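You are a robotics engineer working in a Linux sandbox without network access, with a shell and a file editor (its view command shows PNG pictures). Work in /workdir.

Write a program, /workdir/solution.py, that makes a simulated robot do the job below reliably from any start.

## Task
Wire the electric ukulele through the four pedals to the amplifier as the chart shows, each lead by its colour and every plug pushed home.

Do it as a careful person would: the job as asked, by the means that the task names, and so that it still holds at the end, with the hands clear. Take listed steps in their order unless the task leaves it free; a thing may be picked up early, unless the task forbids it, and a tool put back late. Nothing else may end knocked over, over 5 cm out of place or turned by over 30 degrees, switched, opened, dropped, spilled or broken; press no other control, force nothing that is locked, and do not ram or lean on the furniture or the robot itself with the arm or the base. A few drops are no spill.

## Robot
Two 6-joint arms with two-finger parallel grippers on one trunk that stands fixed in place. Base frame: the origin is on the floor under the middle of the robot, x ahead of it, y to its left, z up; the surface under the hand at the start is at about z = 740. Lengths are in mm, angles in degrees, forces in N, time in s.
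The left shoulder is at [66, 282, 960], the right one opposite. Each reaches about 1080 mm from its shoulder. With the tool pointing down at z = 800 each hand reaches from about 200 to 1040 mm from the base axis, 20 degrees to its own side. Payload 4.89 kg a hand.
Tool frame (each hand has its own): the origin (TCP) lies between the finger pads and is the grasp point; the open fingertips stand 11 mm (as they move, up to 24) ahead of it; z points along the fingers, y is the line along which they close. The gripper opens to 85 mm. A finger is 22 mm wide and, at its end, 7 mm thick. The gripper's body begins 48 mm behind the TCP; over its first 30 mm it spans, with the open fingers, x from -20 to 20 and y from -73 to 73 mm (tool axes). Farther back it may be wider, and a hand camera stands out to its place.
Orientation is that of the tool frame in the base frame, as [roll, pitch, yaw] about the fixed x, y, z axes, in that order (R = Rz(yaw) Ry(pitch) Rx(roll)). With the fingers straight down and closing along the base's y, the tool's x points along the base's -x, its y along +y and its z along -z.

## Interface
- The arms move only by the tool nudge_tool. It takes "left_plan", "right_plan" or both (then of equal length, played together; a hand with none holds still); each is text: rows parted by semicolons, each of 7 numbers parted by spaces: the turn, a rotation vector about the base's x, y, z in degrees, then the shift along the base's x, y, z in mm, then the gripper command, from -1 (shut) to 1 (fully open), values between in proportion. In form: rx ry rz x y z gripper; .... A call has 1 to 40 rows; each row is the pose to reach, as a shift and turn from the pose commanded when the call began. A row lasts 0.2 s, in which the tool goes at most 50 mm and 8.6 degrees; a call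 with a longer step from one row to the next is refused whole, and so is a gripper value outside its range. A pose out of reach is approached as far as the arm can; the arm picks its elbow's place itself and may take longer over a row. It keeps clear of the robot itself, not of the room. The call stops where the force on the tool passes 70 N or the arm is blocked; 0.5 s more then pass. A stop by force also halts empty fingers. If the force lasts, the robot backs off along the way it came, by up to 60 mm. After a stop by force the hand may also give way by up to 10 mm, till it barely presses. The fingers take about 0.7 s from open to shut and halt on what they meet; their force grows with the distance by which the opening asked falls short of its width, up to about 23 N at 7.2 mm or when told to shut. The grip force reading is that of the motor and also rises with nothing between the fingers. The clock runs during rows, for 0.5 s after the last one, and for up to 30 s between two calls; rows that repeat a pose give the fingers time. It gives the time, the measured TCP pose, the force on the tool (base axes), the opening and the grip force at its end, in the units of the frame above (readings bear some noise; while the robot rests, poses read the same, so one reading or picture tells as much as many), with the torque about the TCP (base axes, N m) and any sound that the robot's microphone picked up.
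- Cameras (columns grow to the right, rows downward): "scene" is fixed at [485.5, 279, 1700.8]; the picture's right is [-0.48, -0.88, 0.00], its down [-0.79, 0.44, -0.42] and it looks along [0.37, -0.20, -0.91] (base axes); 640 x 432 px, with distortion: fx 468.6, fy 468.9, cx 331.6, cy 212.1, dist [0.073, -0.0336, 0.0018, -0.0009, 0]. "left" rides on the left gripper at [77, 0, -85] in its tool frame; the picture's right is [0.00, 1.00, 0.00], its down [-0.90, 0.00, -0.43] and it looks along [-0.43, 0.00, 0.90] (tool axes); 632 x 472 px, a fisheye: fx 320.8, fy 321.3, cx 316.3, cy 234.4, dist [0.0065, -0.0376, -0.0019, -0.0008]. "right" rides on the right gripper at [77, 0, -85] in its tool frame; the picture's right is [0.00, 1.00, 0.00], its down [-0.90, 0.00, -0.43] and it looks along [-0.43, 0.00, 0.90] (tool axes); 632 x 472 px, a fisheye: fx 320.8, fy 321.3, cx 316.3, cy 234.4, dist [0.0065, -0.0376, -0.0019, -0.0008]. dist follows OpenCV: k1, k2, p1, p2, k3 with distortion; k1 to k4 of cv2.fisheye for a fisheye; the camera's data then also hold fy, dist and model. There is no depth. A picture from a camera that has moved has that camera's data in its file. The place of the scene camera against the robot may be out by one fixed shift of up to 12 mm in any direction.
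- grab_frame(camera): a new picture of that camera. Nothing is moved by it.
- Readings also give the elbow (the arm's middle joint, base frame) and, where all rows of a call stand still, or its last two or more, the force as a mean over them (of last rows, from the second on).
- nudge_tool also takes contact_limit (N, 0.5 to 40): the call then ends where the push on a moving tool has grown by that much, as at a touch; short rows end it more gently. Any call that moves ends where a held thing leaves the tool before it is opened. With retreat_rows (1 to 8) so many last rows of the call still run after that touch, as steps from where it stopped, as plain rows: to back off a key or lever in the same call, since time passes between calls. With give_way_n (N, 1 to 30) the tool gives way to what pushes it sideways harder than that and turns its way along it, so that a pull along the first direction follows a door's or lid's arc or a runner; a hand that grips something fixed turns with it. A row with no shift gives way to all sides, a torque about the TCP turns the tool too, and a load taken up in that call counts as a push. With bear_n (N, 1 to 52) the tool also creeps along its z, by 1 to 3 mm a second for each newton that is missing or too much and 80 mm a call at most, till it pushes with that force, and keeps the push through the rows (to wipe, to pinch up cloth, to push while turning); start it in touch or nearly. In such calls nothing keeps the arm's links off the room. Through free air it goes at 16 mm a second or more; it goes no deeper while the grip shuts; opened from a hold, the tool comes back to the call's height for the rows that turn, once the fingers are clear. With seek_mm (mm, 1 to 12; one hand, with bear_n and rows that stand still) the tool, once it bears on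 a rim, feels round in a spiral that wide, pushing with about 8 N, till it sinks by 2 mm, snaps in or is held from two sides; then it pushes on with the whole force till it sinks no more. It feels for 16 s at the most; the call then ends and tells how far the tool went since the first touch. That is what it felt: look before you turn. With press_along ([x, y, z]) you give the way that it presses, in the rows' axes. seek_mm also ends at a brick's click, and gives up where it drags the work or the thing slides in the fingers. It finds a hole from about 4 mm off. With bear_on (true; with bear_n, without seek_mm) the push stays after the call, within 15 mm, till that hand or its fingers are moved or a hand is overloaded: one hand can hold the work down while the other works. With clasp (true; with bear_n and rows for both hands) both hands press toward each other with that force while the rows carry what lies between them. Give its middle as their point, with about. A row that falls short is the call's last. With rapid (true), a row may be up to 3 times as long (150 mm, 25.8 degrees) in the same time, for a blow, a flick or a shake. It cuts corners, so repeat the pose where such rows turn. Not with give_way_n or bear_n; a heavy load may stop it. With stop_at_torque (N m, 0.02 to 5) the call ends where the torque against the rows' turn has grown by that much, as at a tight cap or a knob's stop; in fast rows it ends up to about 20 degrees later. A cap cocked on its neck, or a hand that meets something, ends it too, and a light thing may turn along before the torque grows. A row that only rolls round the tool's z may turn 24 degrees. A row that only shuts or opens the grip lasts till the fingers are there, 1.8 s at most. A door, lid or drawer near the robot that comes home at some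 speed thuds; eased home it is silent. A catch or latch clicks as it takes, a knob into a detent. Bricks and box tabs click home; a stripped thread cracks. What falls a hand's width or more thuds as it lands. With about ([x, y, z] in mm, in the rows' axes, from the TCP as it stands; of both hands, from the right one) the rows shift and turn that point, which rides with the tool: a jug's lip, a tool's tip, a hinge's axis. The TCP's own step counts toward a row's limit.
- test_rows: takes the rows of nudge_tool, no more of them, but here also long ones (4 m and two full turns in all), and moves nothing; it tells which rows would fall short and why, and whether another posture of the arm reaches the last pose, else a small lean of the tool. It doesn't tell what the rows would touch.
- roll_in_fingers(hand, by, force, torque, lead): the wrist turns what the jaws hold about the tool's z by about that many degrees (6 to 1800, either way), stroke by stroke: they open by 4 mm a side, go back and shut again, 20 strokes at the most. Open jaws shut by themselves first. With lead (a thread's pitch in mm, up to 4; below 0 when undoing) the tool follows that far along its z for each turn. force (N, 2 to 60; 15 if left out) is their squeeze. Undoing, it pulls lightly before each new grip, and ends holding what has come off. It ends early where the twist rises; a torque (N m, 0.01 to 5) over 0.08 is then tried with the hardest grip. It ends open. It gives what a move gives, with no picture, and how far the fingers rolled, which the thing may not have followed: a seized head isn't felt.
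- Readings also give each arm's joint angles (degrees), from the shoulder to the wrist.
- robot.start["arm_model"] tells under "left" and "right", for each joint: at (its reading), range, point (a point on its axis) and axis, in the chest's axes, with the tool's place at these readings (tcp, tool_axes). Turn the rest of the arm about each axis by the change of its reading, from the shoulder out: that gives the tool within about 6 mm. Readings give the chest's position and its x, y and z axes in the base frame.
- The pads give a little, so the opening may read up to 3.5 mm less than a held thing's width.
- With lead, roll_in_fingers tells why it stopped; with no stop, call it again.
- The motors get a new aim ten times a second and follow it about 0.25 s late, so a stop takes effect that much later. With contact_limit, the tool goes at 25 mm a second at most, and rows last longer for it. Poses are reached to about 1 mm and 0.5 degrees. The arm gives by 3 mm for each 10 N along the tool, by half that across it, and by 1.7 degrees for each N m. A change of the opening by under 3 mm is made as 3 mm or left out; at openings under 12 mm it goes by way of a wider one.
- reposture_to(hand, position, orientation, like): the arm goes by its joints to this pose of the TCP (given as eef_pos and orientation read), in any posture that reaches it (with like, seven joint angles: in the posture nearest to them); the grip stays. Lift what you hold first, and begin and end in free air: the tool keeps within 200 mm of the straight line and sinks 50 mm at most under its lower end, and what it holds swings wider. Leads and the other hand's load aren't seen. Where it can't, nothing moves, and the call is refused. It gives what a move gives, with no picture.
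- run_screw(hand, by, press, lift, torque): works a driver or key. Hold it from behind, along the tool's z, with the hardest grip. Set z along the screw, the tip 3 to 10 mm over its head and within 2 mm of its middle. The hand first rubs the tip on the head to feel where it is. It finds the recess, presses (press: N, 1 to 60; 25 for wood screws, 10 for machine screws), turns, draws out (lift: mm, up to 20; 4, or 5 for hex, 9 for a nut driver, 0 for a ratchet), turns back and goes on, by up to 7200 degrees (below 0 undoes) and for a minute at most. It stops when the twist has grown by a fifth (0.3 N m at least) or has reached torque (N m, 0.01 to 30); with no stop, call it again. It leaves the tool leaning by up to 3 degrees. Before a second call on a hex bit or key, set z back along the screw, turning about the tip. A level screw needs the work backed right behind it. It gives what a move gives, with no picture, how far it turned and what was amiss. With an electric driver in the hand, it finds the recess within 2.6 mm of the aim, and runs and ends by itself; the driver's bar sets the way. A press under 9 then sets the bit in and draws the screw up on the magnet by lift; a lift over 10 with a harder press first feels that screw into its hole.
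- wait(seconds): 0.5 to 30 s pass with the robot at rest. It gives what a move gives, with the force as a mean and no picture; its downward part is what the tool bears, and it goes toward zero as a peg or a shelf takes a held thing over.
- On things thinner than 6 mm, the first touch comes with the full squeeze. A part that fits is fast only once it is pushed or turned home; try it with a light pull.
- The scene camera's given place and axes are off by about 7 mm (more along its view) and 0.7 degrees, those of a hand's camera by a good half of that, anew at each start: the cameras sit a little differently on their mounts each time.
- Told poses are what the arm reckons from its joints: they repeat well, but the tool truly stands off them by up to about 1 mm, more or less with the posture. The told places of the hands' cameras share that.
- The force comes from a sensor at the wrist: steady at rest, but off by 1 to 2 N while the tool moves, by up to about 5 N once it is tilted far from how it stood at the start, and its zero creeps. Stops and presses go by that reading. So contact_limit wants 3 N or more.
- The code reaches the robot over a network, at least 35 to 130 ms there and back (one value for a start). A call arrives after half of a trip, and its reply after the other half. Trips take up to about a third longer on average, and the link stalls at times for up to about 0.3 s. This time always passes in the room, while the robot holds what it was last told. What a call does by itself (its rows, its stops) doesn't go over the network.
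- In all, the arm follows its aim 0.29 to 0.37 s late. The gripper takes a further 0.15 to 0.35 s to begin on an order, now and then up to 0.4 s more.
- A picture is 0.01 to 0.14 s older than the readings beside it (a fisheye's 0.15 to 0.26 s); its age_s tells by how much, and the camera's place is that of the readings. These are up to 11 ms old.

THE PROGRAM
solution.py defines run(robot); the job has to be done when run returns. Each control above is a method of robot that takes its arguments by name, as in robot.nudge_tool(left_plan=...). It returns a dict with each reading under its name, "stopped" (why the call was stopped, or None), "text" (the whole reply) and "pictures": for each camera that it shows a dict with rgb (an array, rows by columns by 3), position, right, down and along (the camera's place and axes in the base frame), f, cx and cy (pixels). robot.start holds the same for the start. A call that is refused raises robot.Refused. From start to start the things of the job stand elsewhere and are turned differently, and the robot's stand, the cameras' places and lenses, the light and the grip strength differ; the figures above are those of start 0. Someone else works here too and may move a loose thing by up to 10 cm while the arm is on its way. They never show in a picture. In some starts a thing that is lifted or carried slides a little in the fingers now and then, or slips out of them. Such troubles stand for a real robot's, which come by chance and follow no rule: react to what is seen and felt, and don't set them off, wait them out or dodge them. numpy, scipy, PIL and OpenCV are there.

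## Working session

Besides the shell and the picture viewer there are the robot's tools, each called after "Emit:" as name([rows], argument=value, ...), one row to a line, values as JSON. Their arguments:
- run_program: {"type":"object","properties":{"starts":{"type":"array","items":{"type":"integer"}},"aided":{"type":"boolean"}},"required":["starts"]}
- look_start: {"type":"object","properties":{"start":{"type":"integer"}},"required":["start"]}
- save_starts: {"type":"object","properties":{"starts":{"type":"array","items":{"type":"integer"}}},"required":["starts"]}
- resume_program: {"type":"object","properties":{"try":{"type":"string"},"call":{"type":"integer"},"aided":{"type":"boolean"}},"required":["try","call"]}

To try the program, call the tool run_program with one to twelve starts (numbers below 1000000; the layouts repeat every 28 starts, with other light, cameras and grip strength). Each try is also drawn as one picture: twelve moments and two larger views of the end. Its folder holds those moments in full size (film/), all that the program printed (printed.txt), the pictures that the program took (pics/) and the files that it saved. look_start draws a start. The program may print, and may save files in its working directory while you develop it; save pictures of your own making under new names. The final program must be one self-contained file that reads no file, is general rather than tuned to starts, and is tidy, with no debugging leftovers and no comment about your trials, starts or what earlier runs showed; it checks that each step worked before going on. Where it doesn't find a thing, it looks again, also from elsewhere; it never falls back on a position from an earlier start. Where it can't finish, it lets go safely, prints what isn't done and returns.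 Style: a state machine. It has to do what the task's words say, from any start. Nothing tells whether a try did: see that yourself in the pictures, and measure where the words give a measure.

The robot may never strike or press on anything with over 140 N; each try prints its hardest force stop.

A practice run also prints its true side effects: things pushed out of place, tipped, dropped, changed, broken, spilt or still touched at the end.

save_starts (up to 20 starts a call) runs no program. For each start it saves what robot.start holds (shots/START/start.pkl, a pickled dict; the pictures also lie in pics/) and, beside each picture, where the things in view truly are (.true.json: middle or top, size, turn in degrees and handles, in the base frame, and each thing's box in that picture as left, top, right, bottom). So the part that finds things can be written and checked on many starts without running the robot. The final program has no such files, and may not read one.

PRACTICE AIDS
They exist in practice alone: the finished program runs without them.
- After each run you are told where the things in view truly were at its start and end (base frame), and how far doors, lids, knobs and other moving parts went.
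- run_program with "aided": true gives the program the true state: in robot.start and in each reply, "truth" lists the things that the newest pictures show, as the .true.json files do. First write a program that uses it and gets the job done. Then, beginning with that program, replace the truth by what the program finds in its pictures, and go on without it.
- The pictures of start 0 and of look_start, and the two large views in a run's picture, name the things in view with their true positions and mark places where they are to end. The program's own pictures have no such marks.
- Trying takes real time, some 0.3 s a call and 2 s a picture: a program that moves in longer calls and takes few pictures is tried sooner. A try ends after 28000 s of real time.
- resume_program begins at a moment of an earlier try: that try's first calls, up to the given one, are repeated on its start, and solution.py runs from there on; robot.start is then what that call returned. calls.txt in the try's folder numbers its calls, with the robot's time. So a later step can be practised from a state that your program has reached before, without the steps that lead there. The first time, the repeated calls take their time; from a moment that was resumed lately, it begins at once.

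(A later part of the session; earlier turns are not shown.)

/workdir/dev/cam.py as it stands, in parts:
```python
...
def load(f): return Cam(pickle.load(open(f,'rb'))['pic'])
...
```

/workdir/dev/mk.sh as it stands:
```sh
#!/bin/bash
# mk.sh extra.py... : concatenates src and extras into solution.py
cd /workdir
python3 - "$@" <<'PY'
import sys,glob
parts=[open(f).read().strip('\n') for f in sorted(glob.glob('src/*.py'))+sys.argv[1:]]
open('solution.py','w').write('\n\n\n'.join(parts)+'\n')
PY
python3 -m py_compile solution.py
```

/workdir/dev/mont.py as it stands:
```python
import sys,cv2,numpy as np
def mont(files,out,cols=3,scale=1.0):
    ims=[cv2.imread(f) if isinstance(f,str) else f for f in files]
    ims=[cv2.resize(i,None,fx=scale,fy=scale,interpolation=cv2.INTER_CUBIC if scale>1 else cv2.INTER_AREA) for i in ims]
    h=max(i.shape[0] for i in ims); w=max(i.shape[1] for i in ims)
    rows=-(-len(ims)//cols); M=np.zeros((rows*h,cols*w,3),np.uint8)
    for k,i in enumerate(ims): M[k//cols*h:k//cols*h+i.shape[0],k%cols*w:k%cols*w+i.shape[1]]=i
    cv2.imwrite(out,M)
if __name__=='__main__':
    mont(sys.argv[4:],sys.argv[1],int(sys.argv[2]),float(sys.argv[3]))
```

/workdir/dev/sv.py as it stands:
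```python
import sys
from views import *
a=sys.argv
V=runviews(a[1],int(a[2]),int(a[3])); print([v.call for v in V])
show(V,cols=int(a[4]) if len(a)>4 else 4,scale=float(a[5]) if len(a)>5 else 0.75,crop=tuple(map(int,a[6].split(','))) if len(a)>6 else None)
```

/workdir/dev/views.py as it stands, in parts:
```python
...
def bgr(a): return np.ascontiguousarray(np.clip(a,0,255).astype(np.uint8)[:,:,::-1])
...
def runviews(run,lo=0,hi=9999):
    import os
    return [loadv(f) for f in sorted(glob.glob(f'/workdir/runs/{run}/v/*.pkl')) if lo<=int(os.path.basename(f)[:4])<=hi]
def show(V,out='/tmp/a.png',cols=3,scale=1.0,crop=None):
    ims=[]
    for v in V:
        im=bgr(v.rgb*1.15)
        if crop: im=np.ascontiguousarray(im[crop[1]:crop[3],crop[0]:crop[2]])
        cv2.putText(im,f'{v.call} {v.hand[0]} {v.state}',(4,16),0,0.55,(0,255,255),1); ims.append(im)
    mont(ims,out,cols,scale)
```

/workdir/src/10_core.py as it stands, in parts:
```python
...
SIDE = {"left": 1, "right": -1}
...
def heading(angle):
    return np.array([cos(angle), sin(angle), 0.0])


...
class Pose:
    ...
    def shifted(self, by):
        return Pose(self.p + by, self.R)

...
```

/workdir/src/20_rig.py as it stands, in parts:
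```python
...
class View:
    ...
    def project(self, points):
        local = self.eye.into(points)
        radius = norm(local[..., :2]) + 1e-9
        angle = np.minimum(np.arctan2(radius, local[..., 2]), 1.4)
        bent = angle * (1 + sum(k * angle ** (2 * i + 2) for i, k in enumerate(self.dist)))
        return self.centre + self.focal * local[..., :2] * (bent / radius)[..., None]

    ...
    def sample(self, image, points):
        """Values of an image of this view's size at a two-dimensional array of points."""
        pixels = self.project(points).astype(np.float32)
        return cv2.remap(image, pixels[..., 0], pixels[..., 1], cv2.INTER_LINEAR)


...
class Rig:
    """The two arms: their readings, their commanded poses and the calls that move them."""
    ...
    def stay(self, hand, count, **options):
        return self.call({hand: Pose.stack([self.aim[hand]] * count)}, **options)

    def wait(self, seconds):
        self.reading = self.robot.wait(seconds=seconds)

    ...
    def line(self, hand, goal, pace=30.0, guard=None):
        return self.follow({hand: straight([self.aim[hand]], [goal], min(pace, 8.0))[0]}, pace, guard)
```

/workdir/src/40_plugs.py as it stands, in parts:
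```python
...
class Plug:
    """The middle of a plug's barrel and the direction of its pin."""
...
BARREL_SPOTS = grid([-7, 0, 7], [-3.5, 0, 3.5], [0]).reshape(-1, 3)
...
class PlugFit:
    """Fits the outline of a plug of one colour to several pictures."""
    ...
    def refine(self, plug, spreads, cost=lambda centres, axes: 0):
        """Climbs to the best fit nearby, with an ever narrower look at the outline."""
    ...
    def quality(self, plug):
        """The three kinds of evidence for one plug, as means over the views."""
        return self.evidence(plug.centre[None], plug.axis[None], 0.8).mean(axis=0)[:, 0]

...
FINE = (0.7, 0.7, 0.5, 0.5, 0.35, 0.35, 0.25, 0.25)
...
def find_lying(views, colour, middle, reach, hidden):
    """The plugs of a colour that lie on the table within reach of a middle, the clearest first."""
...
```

Emit:
run_program(starts=[3,10], aided=true)

```text
start 3: the program ran to its end; ended at 455 s after 241 calls; force stops 0; side effects: yellow patch a is still touched; yellow patch b is still touched; picture: runs/013_start3/film.png
truly, at the start (base frame, mm): red lead middle [974.0, 7.0, 743.0]; red plug middle [866.0, 40.0, 747.0], turned -98.0 degrees; red plug middle [858.0, -10.0, 747.0], turned -98.0 degrees; yellow lead middle [945.0, 390.0, 743.0]; yellow plug middle [832.0, 360.0, 747.0], turned -63.0 degrees; yellow plug middle [855.0, 315.0, 747.0], turned -63.0 degrees; green lead middle [977.0, -111.0, 743.0]; green plug middle [869.0, -62.0, 747.0], turned -102.0 degrees; green plug middle [859.0, -112.0, 747.0], turned -102.0 degrees; blue lead middle [937.0, 230.0, 743.0]; blue plug middle [820.0, 239.0, 747.0], turned -82.0 degrees; blue plug middle [827.0, 190.0, 747.0], turned -82.0 degrees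; white lead middle [937.0, 116.0, 743.0]; white plug middle [823.0, 145.0, 747.0], turned -92.0 degrees; white plug middle [821.0, 95.0, 747.0], turned -92.0 degrees; practice amplifier middle [691.0, -248.0, 795.0], turned -86.0 degrees
truly, at the end (base frame, mm): red lead middle [690.0, 397.0, 896.0]; red plug middle [710.0, 437.0, 782.0], turned 49.0 degrees; red plug middle [713.0, 333.0, 796.0], turned -108.0 degrees; yellow lead middle [751.0, 219.0, 920.0]; yellow plug middle [755.0, 106.0, 897.0], turned -59.0 degrees; yellow plug middle [713.0, 277.0, 806.0], turned 56.0 degrees; green lead middle [977.0, -111.0, 743.0]; green plug middle [869.0, -62.0, 747.0], turned -102.0 degrees; green plug middle [859.0, -112.0, 747.0], turned -102.0 degrees; blue lead middle [937.0, 230.0, 743.0]; blue plug middle [820.0, 239.0, 747.0], turned -82.0 degrees; blue plug middle [827.0, 190.0, 747.0], turned -82.0 degrees; white lead middle [693.0, -144.0, 924.0]; white plug middle [713.0, -113.0, 796.0], turned 48.0 degrees; white plug middle [721.0, -212.0, 844.0], turned -114.0 degrees; electric ukulele middle [921.0, 506.0, 763.0], turned -176.0 degrees
 916.0], 11) err [  1.2  -1.2 -11.3]
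   AIDED
   moved 2 [ 3.   6.7 -1.2] [833.    7.9 923.9] [ 0.093  0.177 -0.98 ]
   held [ 3.2  0.1 16.6] [0.651 0.002 0.759]
   hold left 14.3 [ 0.5 -0.5 -0.1] [ 1.6 -0.4 -1.1] [0.52 0.29 1.  ]
[156] t=293 real=370 insert white 
   hold left 14.3 [ 0.2 -0.1 -0. ] [ 0.9 -0.  -0.6] [0.48 0.08 1.  ]
   hold left 14.3 [0.4 0.4 0.2] [ 1.3  0.4 -0.5] [0.48 0.05 1.  ]
   marks [(array([ 0.6, -0.1, -0. ]), np.float64(0.93))]
   [164] snap stopped in row 4 (left hand): it sank and bears again, or is held from two sides; the commanded pose is now the measured one
   pushed white left 150 miss [ 0.3 -0.3  0.4] depth 30.4 snap [-0.4 -0.2 -0.6]
[169] t=321 real=405 insert white 
   hold right 14.3 [ 0.2 -0.2  0.3] [ 0.4 -0.4  0.1] [0.56 0.03 1.  ]
   hold right 14.3 [-0.2  0.   0.1] [ 0.2 -0.  -0.2] [0.57 0.04 1.  ]
   marks [(array([ 0.2,  0.8, -0. ]), np.float64(0.87))]
   [177] snap stopped in row 4 (right hand): it sank and bears again, or is held from two sides; the commanded pose is now the measured one
   pushed white right -150 miss [ 0.1 -0.9  0.5] depth 30.6 snap [-0.9 -0.8 -0.8]
[186] t=347 real=434 choose white 
[186] t=347 real=434 pick_up yellow 
   lying err []
   lying err [np.float64(3.3), np.float64(3.7)]
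   lying err [np.float64(1.0)]
   lying err [np.float64(1.7)]
[200] t=370 real=454 take yellow 
raise gap 49.89058287892777
   true hanging ([860.0, -11.0, 918.0], 2) err [-0.8  0.5 -0.5]
   moved 2 [0.4 0.2 0.2] [858.8 -10.5 927.7] [ 0.047  0.008 -0.999]
   held [ 4.1  0.2 15.9] [0.645 0.001 0.764]
   hold right 14.0 [-0.3 -0.2  0.6] [ 0.5 -0.1 -0.2] [0.61 0.48 1.  ]
[216] t=411 real=504 dangle yellow 
[219] t=420 real=516 take yellow 
   true hanging ([833.0, 9.0, 921.0], 17) err [-2.6 12.   9.1]
   AIDED
   moved 2 [4.  9.2 0.3] [831.    6.7 929.3] [ 0.137  0.262 -0.955]
   held [ 3.8  0.1 16.1] [0.637 0.001 0.771]
   hold left 14.0 [-0.1 -0.4 -0.2] [ 0.5 -0.7 -0.7] [0.58 0.95 1.  ]
[232] t=439 real=545 insert yellow 
   hold left 14.0 [0.2 0.8 0.1] [ 0.8  0.5 -0.4] [0.56 0.85 1.  ]
   hold left 14.0 [0.6 0.6 0. ] [ 0.9  0.5 -0.2] [0.54 0.87 1.  ]
   marks [(array([-1.3,  0.1, -0. ]), np.float64(0.98))]
   [240]  stopped in row 4 (left hand): it sank and bears again, or is held from two sides; the commanded pose is now the measured one
   pushed yellow left 190 miss [-0.3  0.4  0.7] depth 20.7 None [ 0.2 -0.2  9.2]
[241] t=455 real=573 recover yellow not home
setback: not home
END calls 241 time 455.3 real 573

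start 10: the program ran to its end; ended at 218 s after 117 calls; force stops 0; side effects: none; picture: runs/013_start10/film.png
truly, at the start (base frame, mm): red lead middle [972.0, -52.0, 743.0]; red plug middle [855.0, -66.0, 747.0], turned -74.0 degrees; red plug middle [872.0, -114.0, 747.0], turned -69.0 degrees; yellow lead middle [1009.0, 247.0, 743.0]; yellow plug middle [893.0, 234.0, 747.0], turned -71.0 degrees; yellow plug middle [909.0, 186.0, 747.0], turned -71.0 degrees; green lead middle [1006.0, -163.0, 743.0]; green plug middle [889.0, -172.0, 747.0], turned -74.0 degrees; green plug middle [903.0, -220.0, 747.0], turned -74.0 degrees; blue lead middle [1009.0, 126.0, 743.0]; blue plug middle [892.0, 126.0, 747.0], turned -77.0 degrees; blue plug middle [903.0, 77.0, 747.0], turned -77.0 degrees; white lead middle [965.0, 22.0, 743.0]; white plug middle [848.0, 39.0, 747.0], turned -89.0 degrees; white plug middle [852.0, -11.0, 747.0], turned -83.0 degrees; practice amplifier middle [773.0, -356.0, 795.0], turned -75.0 degrees
truly, at the end (base frame, mm): red lead middle [737.0, 299.0, 888.0]; red plug middle [778.0, 343.0, 782.0], turned -61.0 degrees; red plug middle [763.0, 233.0, 796.0], turned 128.0 degrees; yellow lead middle [1009.0, 247.0, 743.0]; yellow plug middle [893.0, 234.0, 747.0], turned -71.0 degrees; yellow plug middle [909.0, 186.0, 747.0], turned -71.0 degrees; green lead middle [1006.0, -163.0, 743.0]; green plug middle [889.0, -172.0, 747.0], turned -74.0 degrees; green plug middle [903.0, -220.0, 747.0], turned -74.0 degrees; blue lead middle [1009.0, 126.0, 743.0]; blue plug middle [892.0, 126.0, 747.0], turned -77.0 degrees; blue plug middle [903.0, 77.0, 747.0], turned -77.0 degrees; white lead middle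 [965.0, 22.0, 743.0]; white plug middle [848.0, 39.0, 747.0], turned -89.0 degrees; white plug middle [852.0, -11.0, 747.0], turned -83.0 degrees; electric ukulele middle [985.0, 423.0, 763.0], turned -173.0 degrees
[0] t=0 real=0 survey  
[39] t=63 real=63 choose  
[39] t=63 real=63 pick_up red 
   lying err [np.float64(0.9), np.float64(1.1), np.float64(506.8)]
   lying err [np.float64(2.0)]
   lying err [np.float64(2.0)]
[52] t=86 real=86 take red 
raise gap 44.18029674791991
   true hanging ([875.0, 6.0, 913.0], 2) err [ 2.  -2.1 -3.9]
   moved 2 [-1.1  2.9  2.4] [875.7   5.9 921.5] [ 0.038  0.009 -0.999]
   held [ 4.1  0.2 16.8] [ 0.642 -0.007  0.766]
   hold left 14.4 [ 0.1  0.1 -0.3] [ 0.8 -0.3 -0.9] [0.58 0.88 1.  ]
[67] t=121 real=145 dangle red 
[70] t=129 real=161 take red 
   true hanging ([864.0, -8.0, 915.0], 11) err [ 4.7  5.1 -7. ]
   AIDED
   moved 2 [ 2.5 -7.9  0.6] [862.5  -8.1 924.7] [ 0.091 -0.177 -0.98 ]
   held [ 4.3 -0.2 16.2] [ 0.64  -0.005  0.768]
   hold right 14.1 [-0.7 -0.3  0.6] [-0.4 -0.5  0.4] [0.64 0.78 1.  ]
[83] t=148 real=194 insert red 
   hold left 14.4 [-0.1 -0.4 -0.2] [ 1.3 -0.3 -1.4] [0.57 1.   1.  ]
   hold left 14.4 [-0.1 -0.1 -0.2] [ 0.9  0.2 -1. ] [0.55 1.   1.  ]
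   marks [(array([ 0. , -0.8, -0. ]), np.float64(0.98))]
   [91] snap stopped in row 4 (left hand): it sank and bears again, or is held from two sides; the commanded pose is now the measured one
   pushed red left 150 miss [ 0.1 -0.6 -0.3] depth 29.0 snap [-1.1  0.3  0.9]
[96] t=174 real=231 insert red 
   hold right 14.1 [-0.6 -0.1  0.6] [-0.4 -0.7  0.4] [0.6 1.  1. ]
   hold right 14.1 [-0.6  0.1  0.4] [ 0.3  0.  -0.4] [0.57 0.95 1.  ]
   marks [(array([ 1.3, -2.8,  0. ]), np.float64(0.98))]
   [104] snap stopped in row 4 (right hand): it sank and bears again, or is held from two sides; the commanded pose is now the measured one
   pushed red right -150 miss [-0.1 -1.1 -0.3] depth 29.7 snap [-2.9 -1.   0.1]
[111] t=203 real=262 choose red 
[111] t=203 real=262 pick_up white 
   lying err [np.float64(1.0), np.float64(5.7), np.float64(257.5), np.float64(236.4)]
   lying err []
[117] t=218 real=276 recover white the white plug is no longer where it lay
setback: the white plug is no longer where it lay
END calls 117 time 217.7 real 276
```

View /workdir/runs/013_start3/film.png

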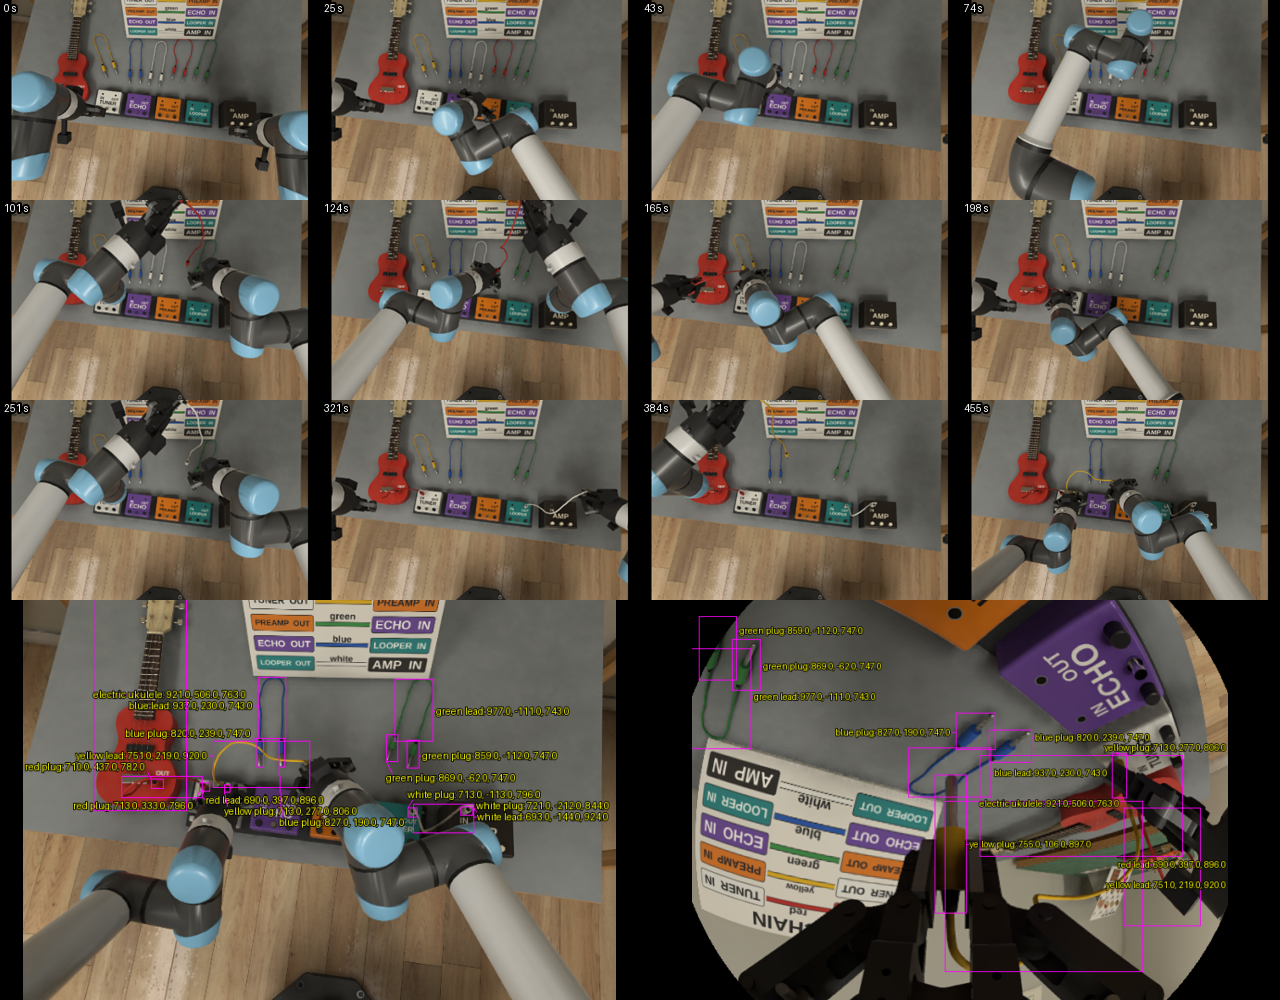

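```bash
cd /workdir; head -62 runs/013_start3/printed.txt | cut -c1-170; dev/py sv.py 013_start3 178 241 5 0.6
```

```text
[0] t=0 real=0 survey  
[39] t=62 real=59 choose  
[39] t=62 real=59 pick_up red 
   lying err [np.float64(0.7), np.float64(1.4)]
   lying err [np.float64(1.2)]
   lying err [np.float64(1.4)]
[52] t=85 real=81 take red 
raise gap 93.94470535100976
   true hanging ([850.0, -10.0, 915.0], 2) err [-0.9  1.  -1.4]
   moved 2 [0.2 0.1 0.3] [848.8  -8.7 923.9] [ 0.043 -0.018 -0.999]
   held [ 3.9 -0.7 16.6] [ 0.644 -0.001  0.765]
   hold right 14.3 [-0.6 -0.4  0.8] [0.1 0.2 0.1] [0.63 0.61 1.  ]
[67] t=119 real=130 dangle red 
[70] t=128 real=147 take red 
   true hanging ([848.0, -3.0, 913.0], 9) err MISSED
   AIDED
   moved 2 [-4.5  2.8  1.5] [833.3   2.1 923.2] [ 0.232 -0.052 -0.971]
   moved 2 [-10.2  11.3  -1.5] [831.2   4.6 922.4] [ 0.048  0.15  -0.988]
   held [ 3.5  0.4 16.5] [0.649 0.002 0.761]
   hold left 14.0 [-0.3  0.   0.2] [ 0.4 -0.4 -0.3] [0.53 1.   1.  ]
[88] t=158 real=192 insert red 
   hold left 14.3 [-0.1  0.1  0.5] [0.4 0.1 0.1] [0.57 0.97 1.  ]
   hold left 14.3 [-0.  -0.   0.4] [ 0.5  0.  -0.1] [0.53 0.88 1.  ]
   marks [(array([ 0.3, -0.1,  0. ]), np.float64(0.97))]
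   [96] snap stopped in row 4 (left hand): it sank and bears again, or is held from two sides; the commanded pose is now the measured one
   pushed red left 150 miss [ 0.3 -0.1 -0.3] depth 29.9 snap [-1.2  0.1 -0.1]
[101] t=186 real=230 insert red 
   hold right 14.3 [-0.4 -1.   0.7] [ 0.4 -0.9  0.1] [0.56 0.88 1.  ]
   hold right 14.3 [-0.4 -0.5  0.5] [ 0.1 -0.8 -0. ] [0.59 0.98 1.  ]
   marks [(array([-1.1,  0.6,  0. ]), np.float64(0.99))]
   [109] snap stopped in row 4 (right hand): it sank and bears again, or is held from two sides; the commanded pose is now the measured one
   pushed red right -150 miss [ 0.2 -0.  -0.5] depth 30.4 snap [-0.3 -0.9 -0.5]
[114] t=210 real=257 choose red 
[114] t=210 real=257 pick_up white 
   lying err [np.float64(1.0), np.float64(1.1), np.float64(260.0), np.float64(308.7)]
   lying err [np.float64(1.2)]
   lying err [np.float64(1.3)]
[125] t=227 real=275 take white 
raise gap 36.33091363422267
   true hanging ([850.0, -7.0, 914.0], 2) err [-2.4 -2.1  1.1]
   moved 2 [ 0.9  2.5 -2.3] [848.3  -6.4 922.8] [ 0.038  0.001 -0.999]
   held [ 4.2  0.1 15.6] [0.64  0.001 0.769]
   hold right 14.3 [-0.3  0.2  0.3] [-0.2  0.   0.2] [0.58 0.06 1.  ]
[140] t=264 real=330 dangle white 
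[143] t=273 real=343 take white 
   true hanging ([834.0, 9.0, 916.0], 11) err [  1.2  -1.2 -11.3]
   AIDED
   moved 2 [ 3.   6.7 -1.2] [833.    7.9 923.9] [ 0.093  0.177 -0.98 ]
   held [ 3.2  0.1 16.6] [0.651 0.002 0.759]
   hold left 14.3 [ 0.5 -0.5 -0.1] [ 1.6 -0.4 -1.1] [0.52 0.29 1.  ]
[156] t=293 real=370 insert white 
   hold left 14.3 [ 0.2 -0.1 -0. ] [ 0.9 -0.  -0.6] [0.48 0.08 1.  ]
   hold left 14.3 [0.4 0.4 0.2] [ 1.3  0.4 -0.5] [0.48 0.05 1.  ]
   marks [(array([ 0.6, -0.1, -0. ]), np.float64(0.93))]
   [164] snap stopped in row 4 (left hand): it sank and bears again, or is held from two sides; the commanded pose is now the measured one
   pushed white left 150 miss [ 0.3 -0.3  0.4] depth 30.4 snap [-0.4 -0.2 -0.6]
[169] t=321 real=405 insert white 
   hold right 14.3 [ 0.2 -0.2  0.3] [ 0.4 -0.4  0.1] [0.56 0.03 1.  ]
   hold right 14.3 [-0.2  0.   0.1] [ 0.2 -0.  -0.2] [0.57 0.04 1.  ]
   marks [(array([ 0.2,  0.8, -0. ]), np.float64(0.87))]
   [177] snap stopped in row 4 (right hand): it sank and bears again, or is held from two sides; the commanded pose is now the measured one
   pushed white right -150 miss [ 0.1 -0.9  0.5] depth 30.6 snap [-0.9 -0.8 -0.8]
[178, 184, 186, 188, 191, 193, 195, 200, 206, 208, 210, 212, 214, 216, 222, 224, 226, 228, 230, 232, 234, 236, 239, 241]
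```

View /tmp/a.png

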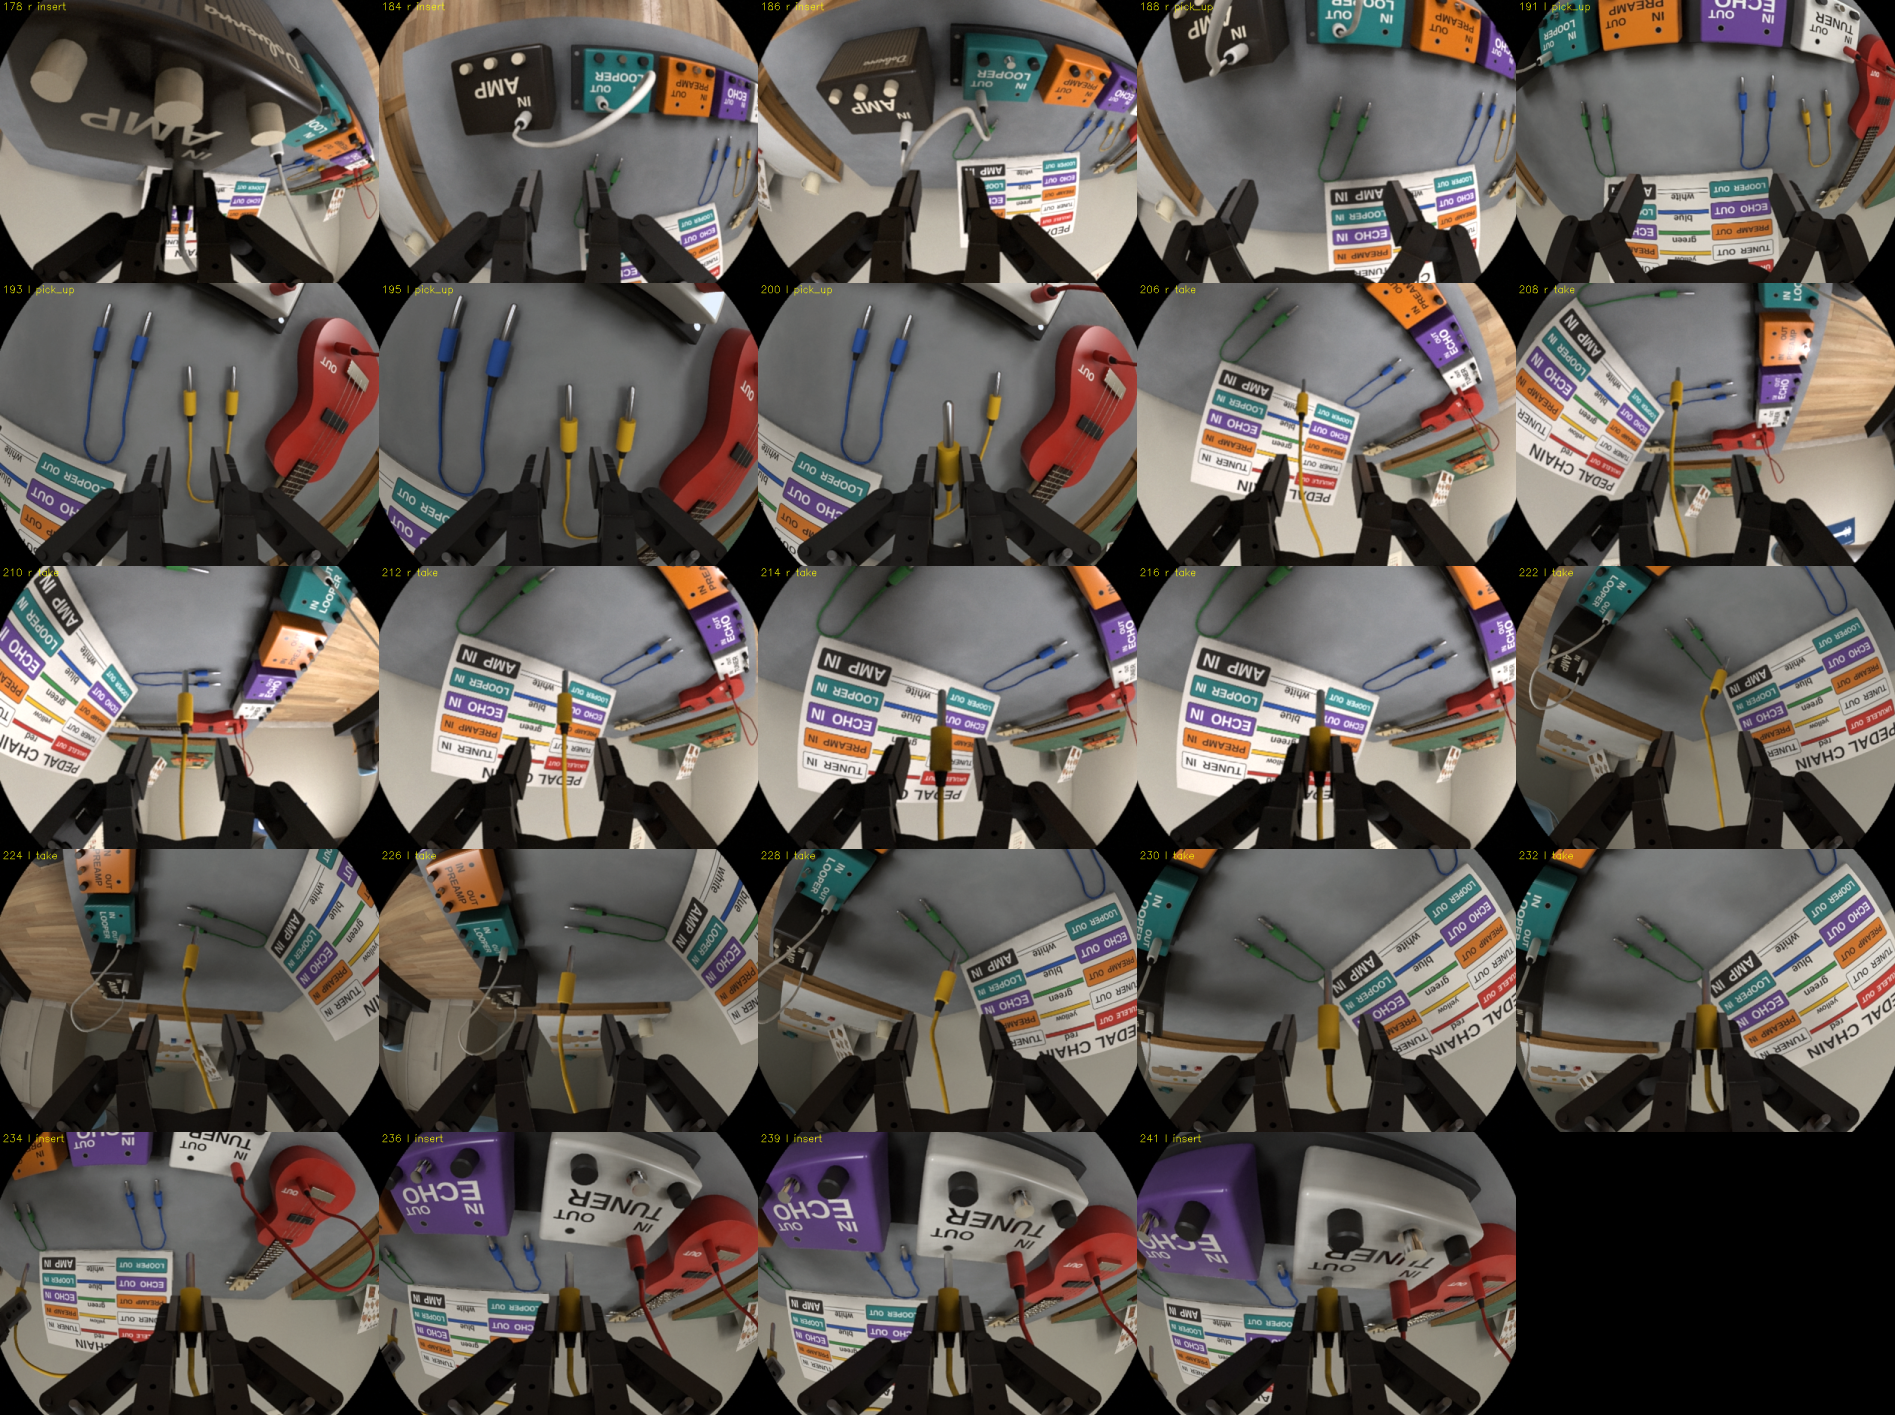

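```bash
cd /workdir; tail -5 runs/013_start3/calls.txt | cut -c1-250; cat > /tmp/exp.py <<'EOF'
def run(robot):
    rig = Rig(robot); rig.asked = {'left': 0, 'right': 0}
    def rep(n):
        r = rig.reading; print(n, r['time'], r['left_eef_pos'], r['left_orientation'], r['left_contact_force'], r['left_moment'], r['left_opening'], r.get('heard'), r.get('stopped'))
    rep('start')
    rig.stay('left', 4, bear_n=24, seek_mm=4, press_along=[0, 0, -1]); rep('seek'); print(rig.reading['text'][:900])
    rig.wait(1); rep('wait')
    for f in (24, 30, 36):
        rig.stay('left', 8, bear_n=f, press_along=[0, 0, -1]); rep(f'bear{f}')
        if rig.reading.get('heard'): break
    rig.wait(1); rep('wait')
    rig.line('left', rig.aim['left'].shifted(8 * Z), pace=1, guard=4); rep('pull')
    rig.wait(1); rep('wait')
EOF
dev/mk.sh /tmp/exp.py
```

```text
237 449.6 s nudge_tool
238 450.9 s nudge_tool
239 450.9 s grab_frame
240 455.3 s nudge_tool
241 455.4 s grab_frame
```

Emit:
resume_program(try="013_start3", call=239, aided=true)

```text
start 3: the program ran to its end; ended at 470 s after 8 calls; force stops 0; side effects: yellow patch a is still touched; yellow patch b is still touched; picture: runs/014_start3/film.png
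truly, at the start (base frame, mm): red lead middle [974.0, 7.0, 743.0]; red plug middle [866.0, 40.0, 747.0], turned -98.0 degrees; red plug middle [858.0, -10.0, 747.0], turned -98.0 degrees; yellow lead middle [945.0, 390.0, 743.0]; yellow plug middle [832.0, 360.0, 747.0], turned -63.0 degrees; yellow plug middle [855.0, 315.0, 747.0], turned -63.0 degrees; green lead middle [977.0, -111.0, 743.0]; green plug middle [869.0, -62.0, 747.0], turned -102.0 degrees; green plug middle [859.0, -112.0, 747.0], turned -102.0 degrees; blue lead middle [937.0, 230.0, 743.0]; blue plug middle [820.0, 239.0, 747.0], turned -82.0 degrees; blue plug middle [827.0, 190.0, 747.0], turned -82.0 degrees; white lead middle [937.0, 116.0, 743.0]; white plug middle [823.0, 145.0, 747.0], turned -92.0 degrees; white plug middle [821.0, 95.0, 747.0], turned -92.0 degrees; practice amplifier middle [691.0, -248.0, 795.0], turned -86.0 degrees
truly, at the end (base frame, mm): red lead middle [690.0, 397.0, 896.0]; red plug middle [710.0, 437.0, 782.0], turned 49.0 degrees; red plug middle [713.0, 333.0, 796.0], turned -108.0 degrees; yellow lead middle [751.0, 218.0, 915.0]; yellow plug middle [754.0, 106.0, 898.0], turned -59.0 degrees; yellow plug middle [713.0, 277.0, 796.0], turned 56.0 degrees; green lead middle [977.0, -111.0, 743.0]; green plug middle [869.0, -62.0, 747.0], turned -102.0 degrees; green plug middle [859.0, -112.0, 747.0], turned -102.0 degrees; blue lead middle [937.0, 230.0, 743.0]; blue plug middle [820.0, 239.0, 747.0], turned -82.0 degrees; blue plug middle [827.0, 190.0, 747.0], turned -82.0 degrees; white lead middle [693.0, -144.0, 924.0]; white plug middle [713.0, -113.0, 796.0], turned 48.0 degrees; white plug middle [721.0, -212.0, 844.0], turned -114.0 degrees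; electric ukulele middle [921.0, 506.0, 763.0], turned -176.0 degrees
start 450.9 [705.2, 275.6, 854.2] [-179.6, 39.6, -169.4] [-1.2, -0.9, -0.7] [0.1, -0.2, 0.07] 14.0 None None
seek 455.8 [705.0, 275.3, 819.4] [-179.9, 40.5, -169.7] [-0.5, -1.4, 2.4] [0.08, -0.1, 0.06] 14.0 snap stopped in row 4 (left hand): it sank and bears again, or is held from two sides; the commanded pose is now the measured one
time: 455.8
left_eef_pos: [705.0, 275.3, 819.4]
left_orientation: [-179.9, 40.5, -169.7]
left_contact_force: [-0.5, -1.4, 2.4]
left_mean force: [-1.59, -0.76, 6.63]
left_moment: [0.08, -0.1, 0.06]
left_opening: 14.0
left_grasp_force: 33.2
left_joint angles: [4.5, 37.8, 0.0, 117.3, 194.7, 99.5, 11.4]
left_elbow: [319.1, 393.0, 1296.0]
right_eef_pos: [747.9, 102.1, 920.8]
right_orientation: [-179.7, 40.4, -139.7]
right_contact_force: [-0.1, -0.3, -0.2]
right_mean force: [-0.32, -0.17, -0.33]
right_moment: [-0.01, 0.03, -0.02]
right_opening: 14.0
right_grasp_force: 32.7
right_joint angles: [25.7, 44.0, 0.0, 80.8, 164.4, 80.9, -11.2]
right_elbow: [323.0, -286.0, 1264.9]
left joints allow a turn about the tool's z of: [180.0, -160.0]
the left tool went since the first touch: [-0.2, -0.4, -18.1]
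chest position: [-0.1, 0.0, 960.0]
chest axes: [[1.0, -0.0001, 0.0001], [0.0001, 1.0, 0.0], [-0.000
wait 457.4 [705.0, 275.2, 819.5] [-180.0, 40.5, -169.6] [-0.8, -0.9, -0.1] [0.11, -0.15, 0.09] 14.0 None None
bear24 459.7 [704.7, 275.1, 819.3] [180.0, 41.1, -169.5] [-6.0, -0.3, 22.4] [0.16, -0.06, 0.12] 14.0 None None
bear30 462.1 [704.8, 275.1, 819.2] [-179.9, 41.4, -169.5] [-6.6, 0.2, 28.8] [0.16, -0.08, 0.11] 14.0 None None
bear36 464.4 [704.8, 275.1, 819.1] [-179.9, 41.8, -169.4] [-7.6, 0.1, 35.9] [0.22, -0.16, 0.15] 14.0 None None
wait 465.9 [704.8, 275.1, 819.0] [-179.9, 41.8, -169.4] [-7.7, 0.2, 35.8] [0.22, -0.17, 0.13] 14.0 None None
pull 468.9 [705.0, 275.2, 819.1] [-179.9, 41.5, -169.5] [-3.0, -0.3, 19.7] [0.19, -0.3, 0.13] 14.0 None None
wait 470.4 [705.0, 275.2, 819.1] [-179.9, 41.5, -169.5] [-2.9, -0.2, 19.8] [0.17, -0.28, 0.12] 14.0 None None
```

```bash
cd /workdir; cat > /tmp/t9.py <<'EOF'
from views import *
V=runviews('013_start10',112,117)
show(V,cols=2)
for v in V:
    tr=[t for t in v.truth if t['name']=='white plug']; print(v.call,[t['centre'] for t in tr])
    for t in tr:
        a=heading(t['yaw']-90); p=Plug(np.array(t['centre'])-10*a,a); f=PlugFit([v],'white'); q=f.refine(p,FINE)
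        print('  ',f.quality(q).round(2),(q.centre-p.centre).round(1), v.sample(v.rgb,p.centre+BARREL_SPOTS[None])[0].round()[3:6].tolist())
EOF
dev/py /tmp/t9.py
```

```text
113 [[848.0, 39.0, 747.0], [852.0, -11.0, 747.0]]
   [0.5  1.   0.71] [ 0.5 -0.4  0.6] [[195.0, 190.0, 195.0], [220.0, 215.0, 219.0], [222.0, 218.0, 219.0]]
   [0.48 1.   0.65] [ 0.8 -0.7  0.7] [[188.0, 184.0, 184.0], [199.0, 193.0, 194.0], [191.0, 186.0, 182.0]]
117 [[848.0, 39.0, 747.0], [852.0, -11.0, 747.0]]
   [0.43 1.   0.  ] [ 0.7 -0.6  0.3] [[192.0, 183.0, 165.0], [173.0, 165.0, 149.0], [145.0, 137.0, 123.0]]
   [0.49 1.   0.89] [3.  0.1 2. ] [[172.0, 163.0, 147.0], [149.0, 143.0, 127.0], [123.0, 117.0, 103.0]]
```

View /tmp/a.png

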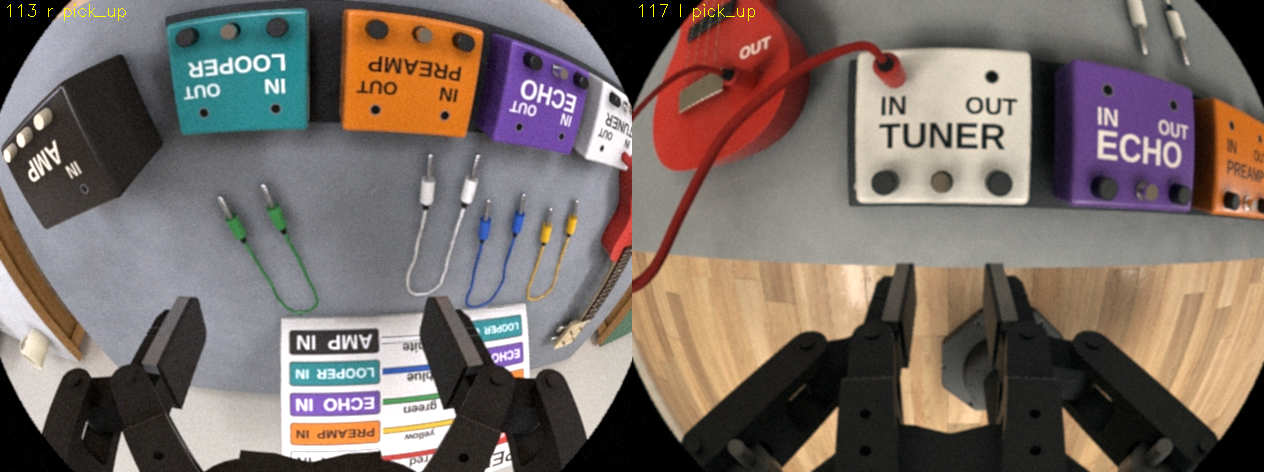

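```bash
cd /workdir; cat >> dev/views.py <<'EOF'
class _U(pickle.Unpickler):
    def persistent_load(s,i): return None if i=='robot' else globals()[i]
def loadjob(run,call):
    import os
    fs=[f for f in sorted(glob.glob(f'/workdir/runs/{run}/s/*.pkl')) if int(os.path.basename(f)[:4])<=call]
    return _U(open(fs[-1],'rb')).load()[0]
def lying_truth(T,c):
    out=[]
    for t in T:
        if t['name']==c+' plug' and t['centre'][2]<756:
            a=heading(t['yaw']-90); a=a if a[0]<0 else -a; out.append(Plug(np.array(t['centre'])-10*a,a))
    return out
def draw(v,plugs,im=None,k=1):
    im=bgr(v.rgb*1.15) if im is None else im
    for p in plugs:
        a,b,c=[tuple((v.project(x)*k*16).astype(int)) for x in (p.centre-14*p.axis,p.centre+14*p.axis,p.tip)]
        cv2.line(im,a,b,(255,0,255),1,cv2.LINE_AA,4); cv2.line(im,b,c,(0,255,255),1,cv2.LINE_AA,4)
    return im
EOF
cat > /tmp/t9.py <<'EOF'
from views import *
ims=[]
for run,call,c in (('013_start10',113,'white'),('013_start3',116,'white'),('013_start10',41,'red')):
    v=runviews(run,call,call+2)[0]; job=loadjob(run,call)
    ps=find_lying([v],c,np.array([850,SIDE[v.hand]*130,740]),330,job.plan.hidden)
    f=PlugFit([v],c)
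    for p in ps: print(run,p.centre.round(),p.axis.round(2),f.quality(p).round(2))
    ims.append(draw(v,ps))
mont(ims,'/tmp/a.png',3,1)
EOF
dev/py /tmp/t9.py
```

```text
013_start10 [859.  39. 747.] [-1.    0.02 -0.06] [0.5 1.  0.7]
013_start10 [867. -10. 747.] [-0.98 -0.16  0.14] [0.45 1.   0.81]
013_start10 [1087.  124.  747.] [-0.01  1.    0.03] [0.37 0.99 1.  ]
013_start10 [665. 200. 747.] [1.   0.01 0.03] [0.33 1.   0.98]
013_start3 [832. 144. 747.] [-1.    0.02 -0.08] [0.48 1.   0.85]
013_start3 [830.  95. 747.] [-0.99  0.06 -0.08] [0.49 1.   0.8 ]
013_start3 [1048.  -21.  747.] [ 0.84  0.54 -0.08] [0.37 1.   1.  ]
013_start3 [1054. -106.  747.] [-0.61 -0.79 -0.  ] [0.35 1.   1.  ]
013_start10 [ 882. -109.  747.] [-0.91 -0.42 -0.03] [0.44 1.   1.  ]
013_start10 [865. -62. 747.] [-0.94 -0.34 -0.04] [0.44 1.   1.  ]
013_start10 [977. 418. 747.] [-0.5   0.87  0.01] [0.32 1.   0.79]
```

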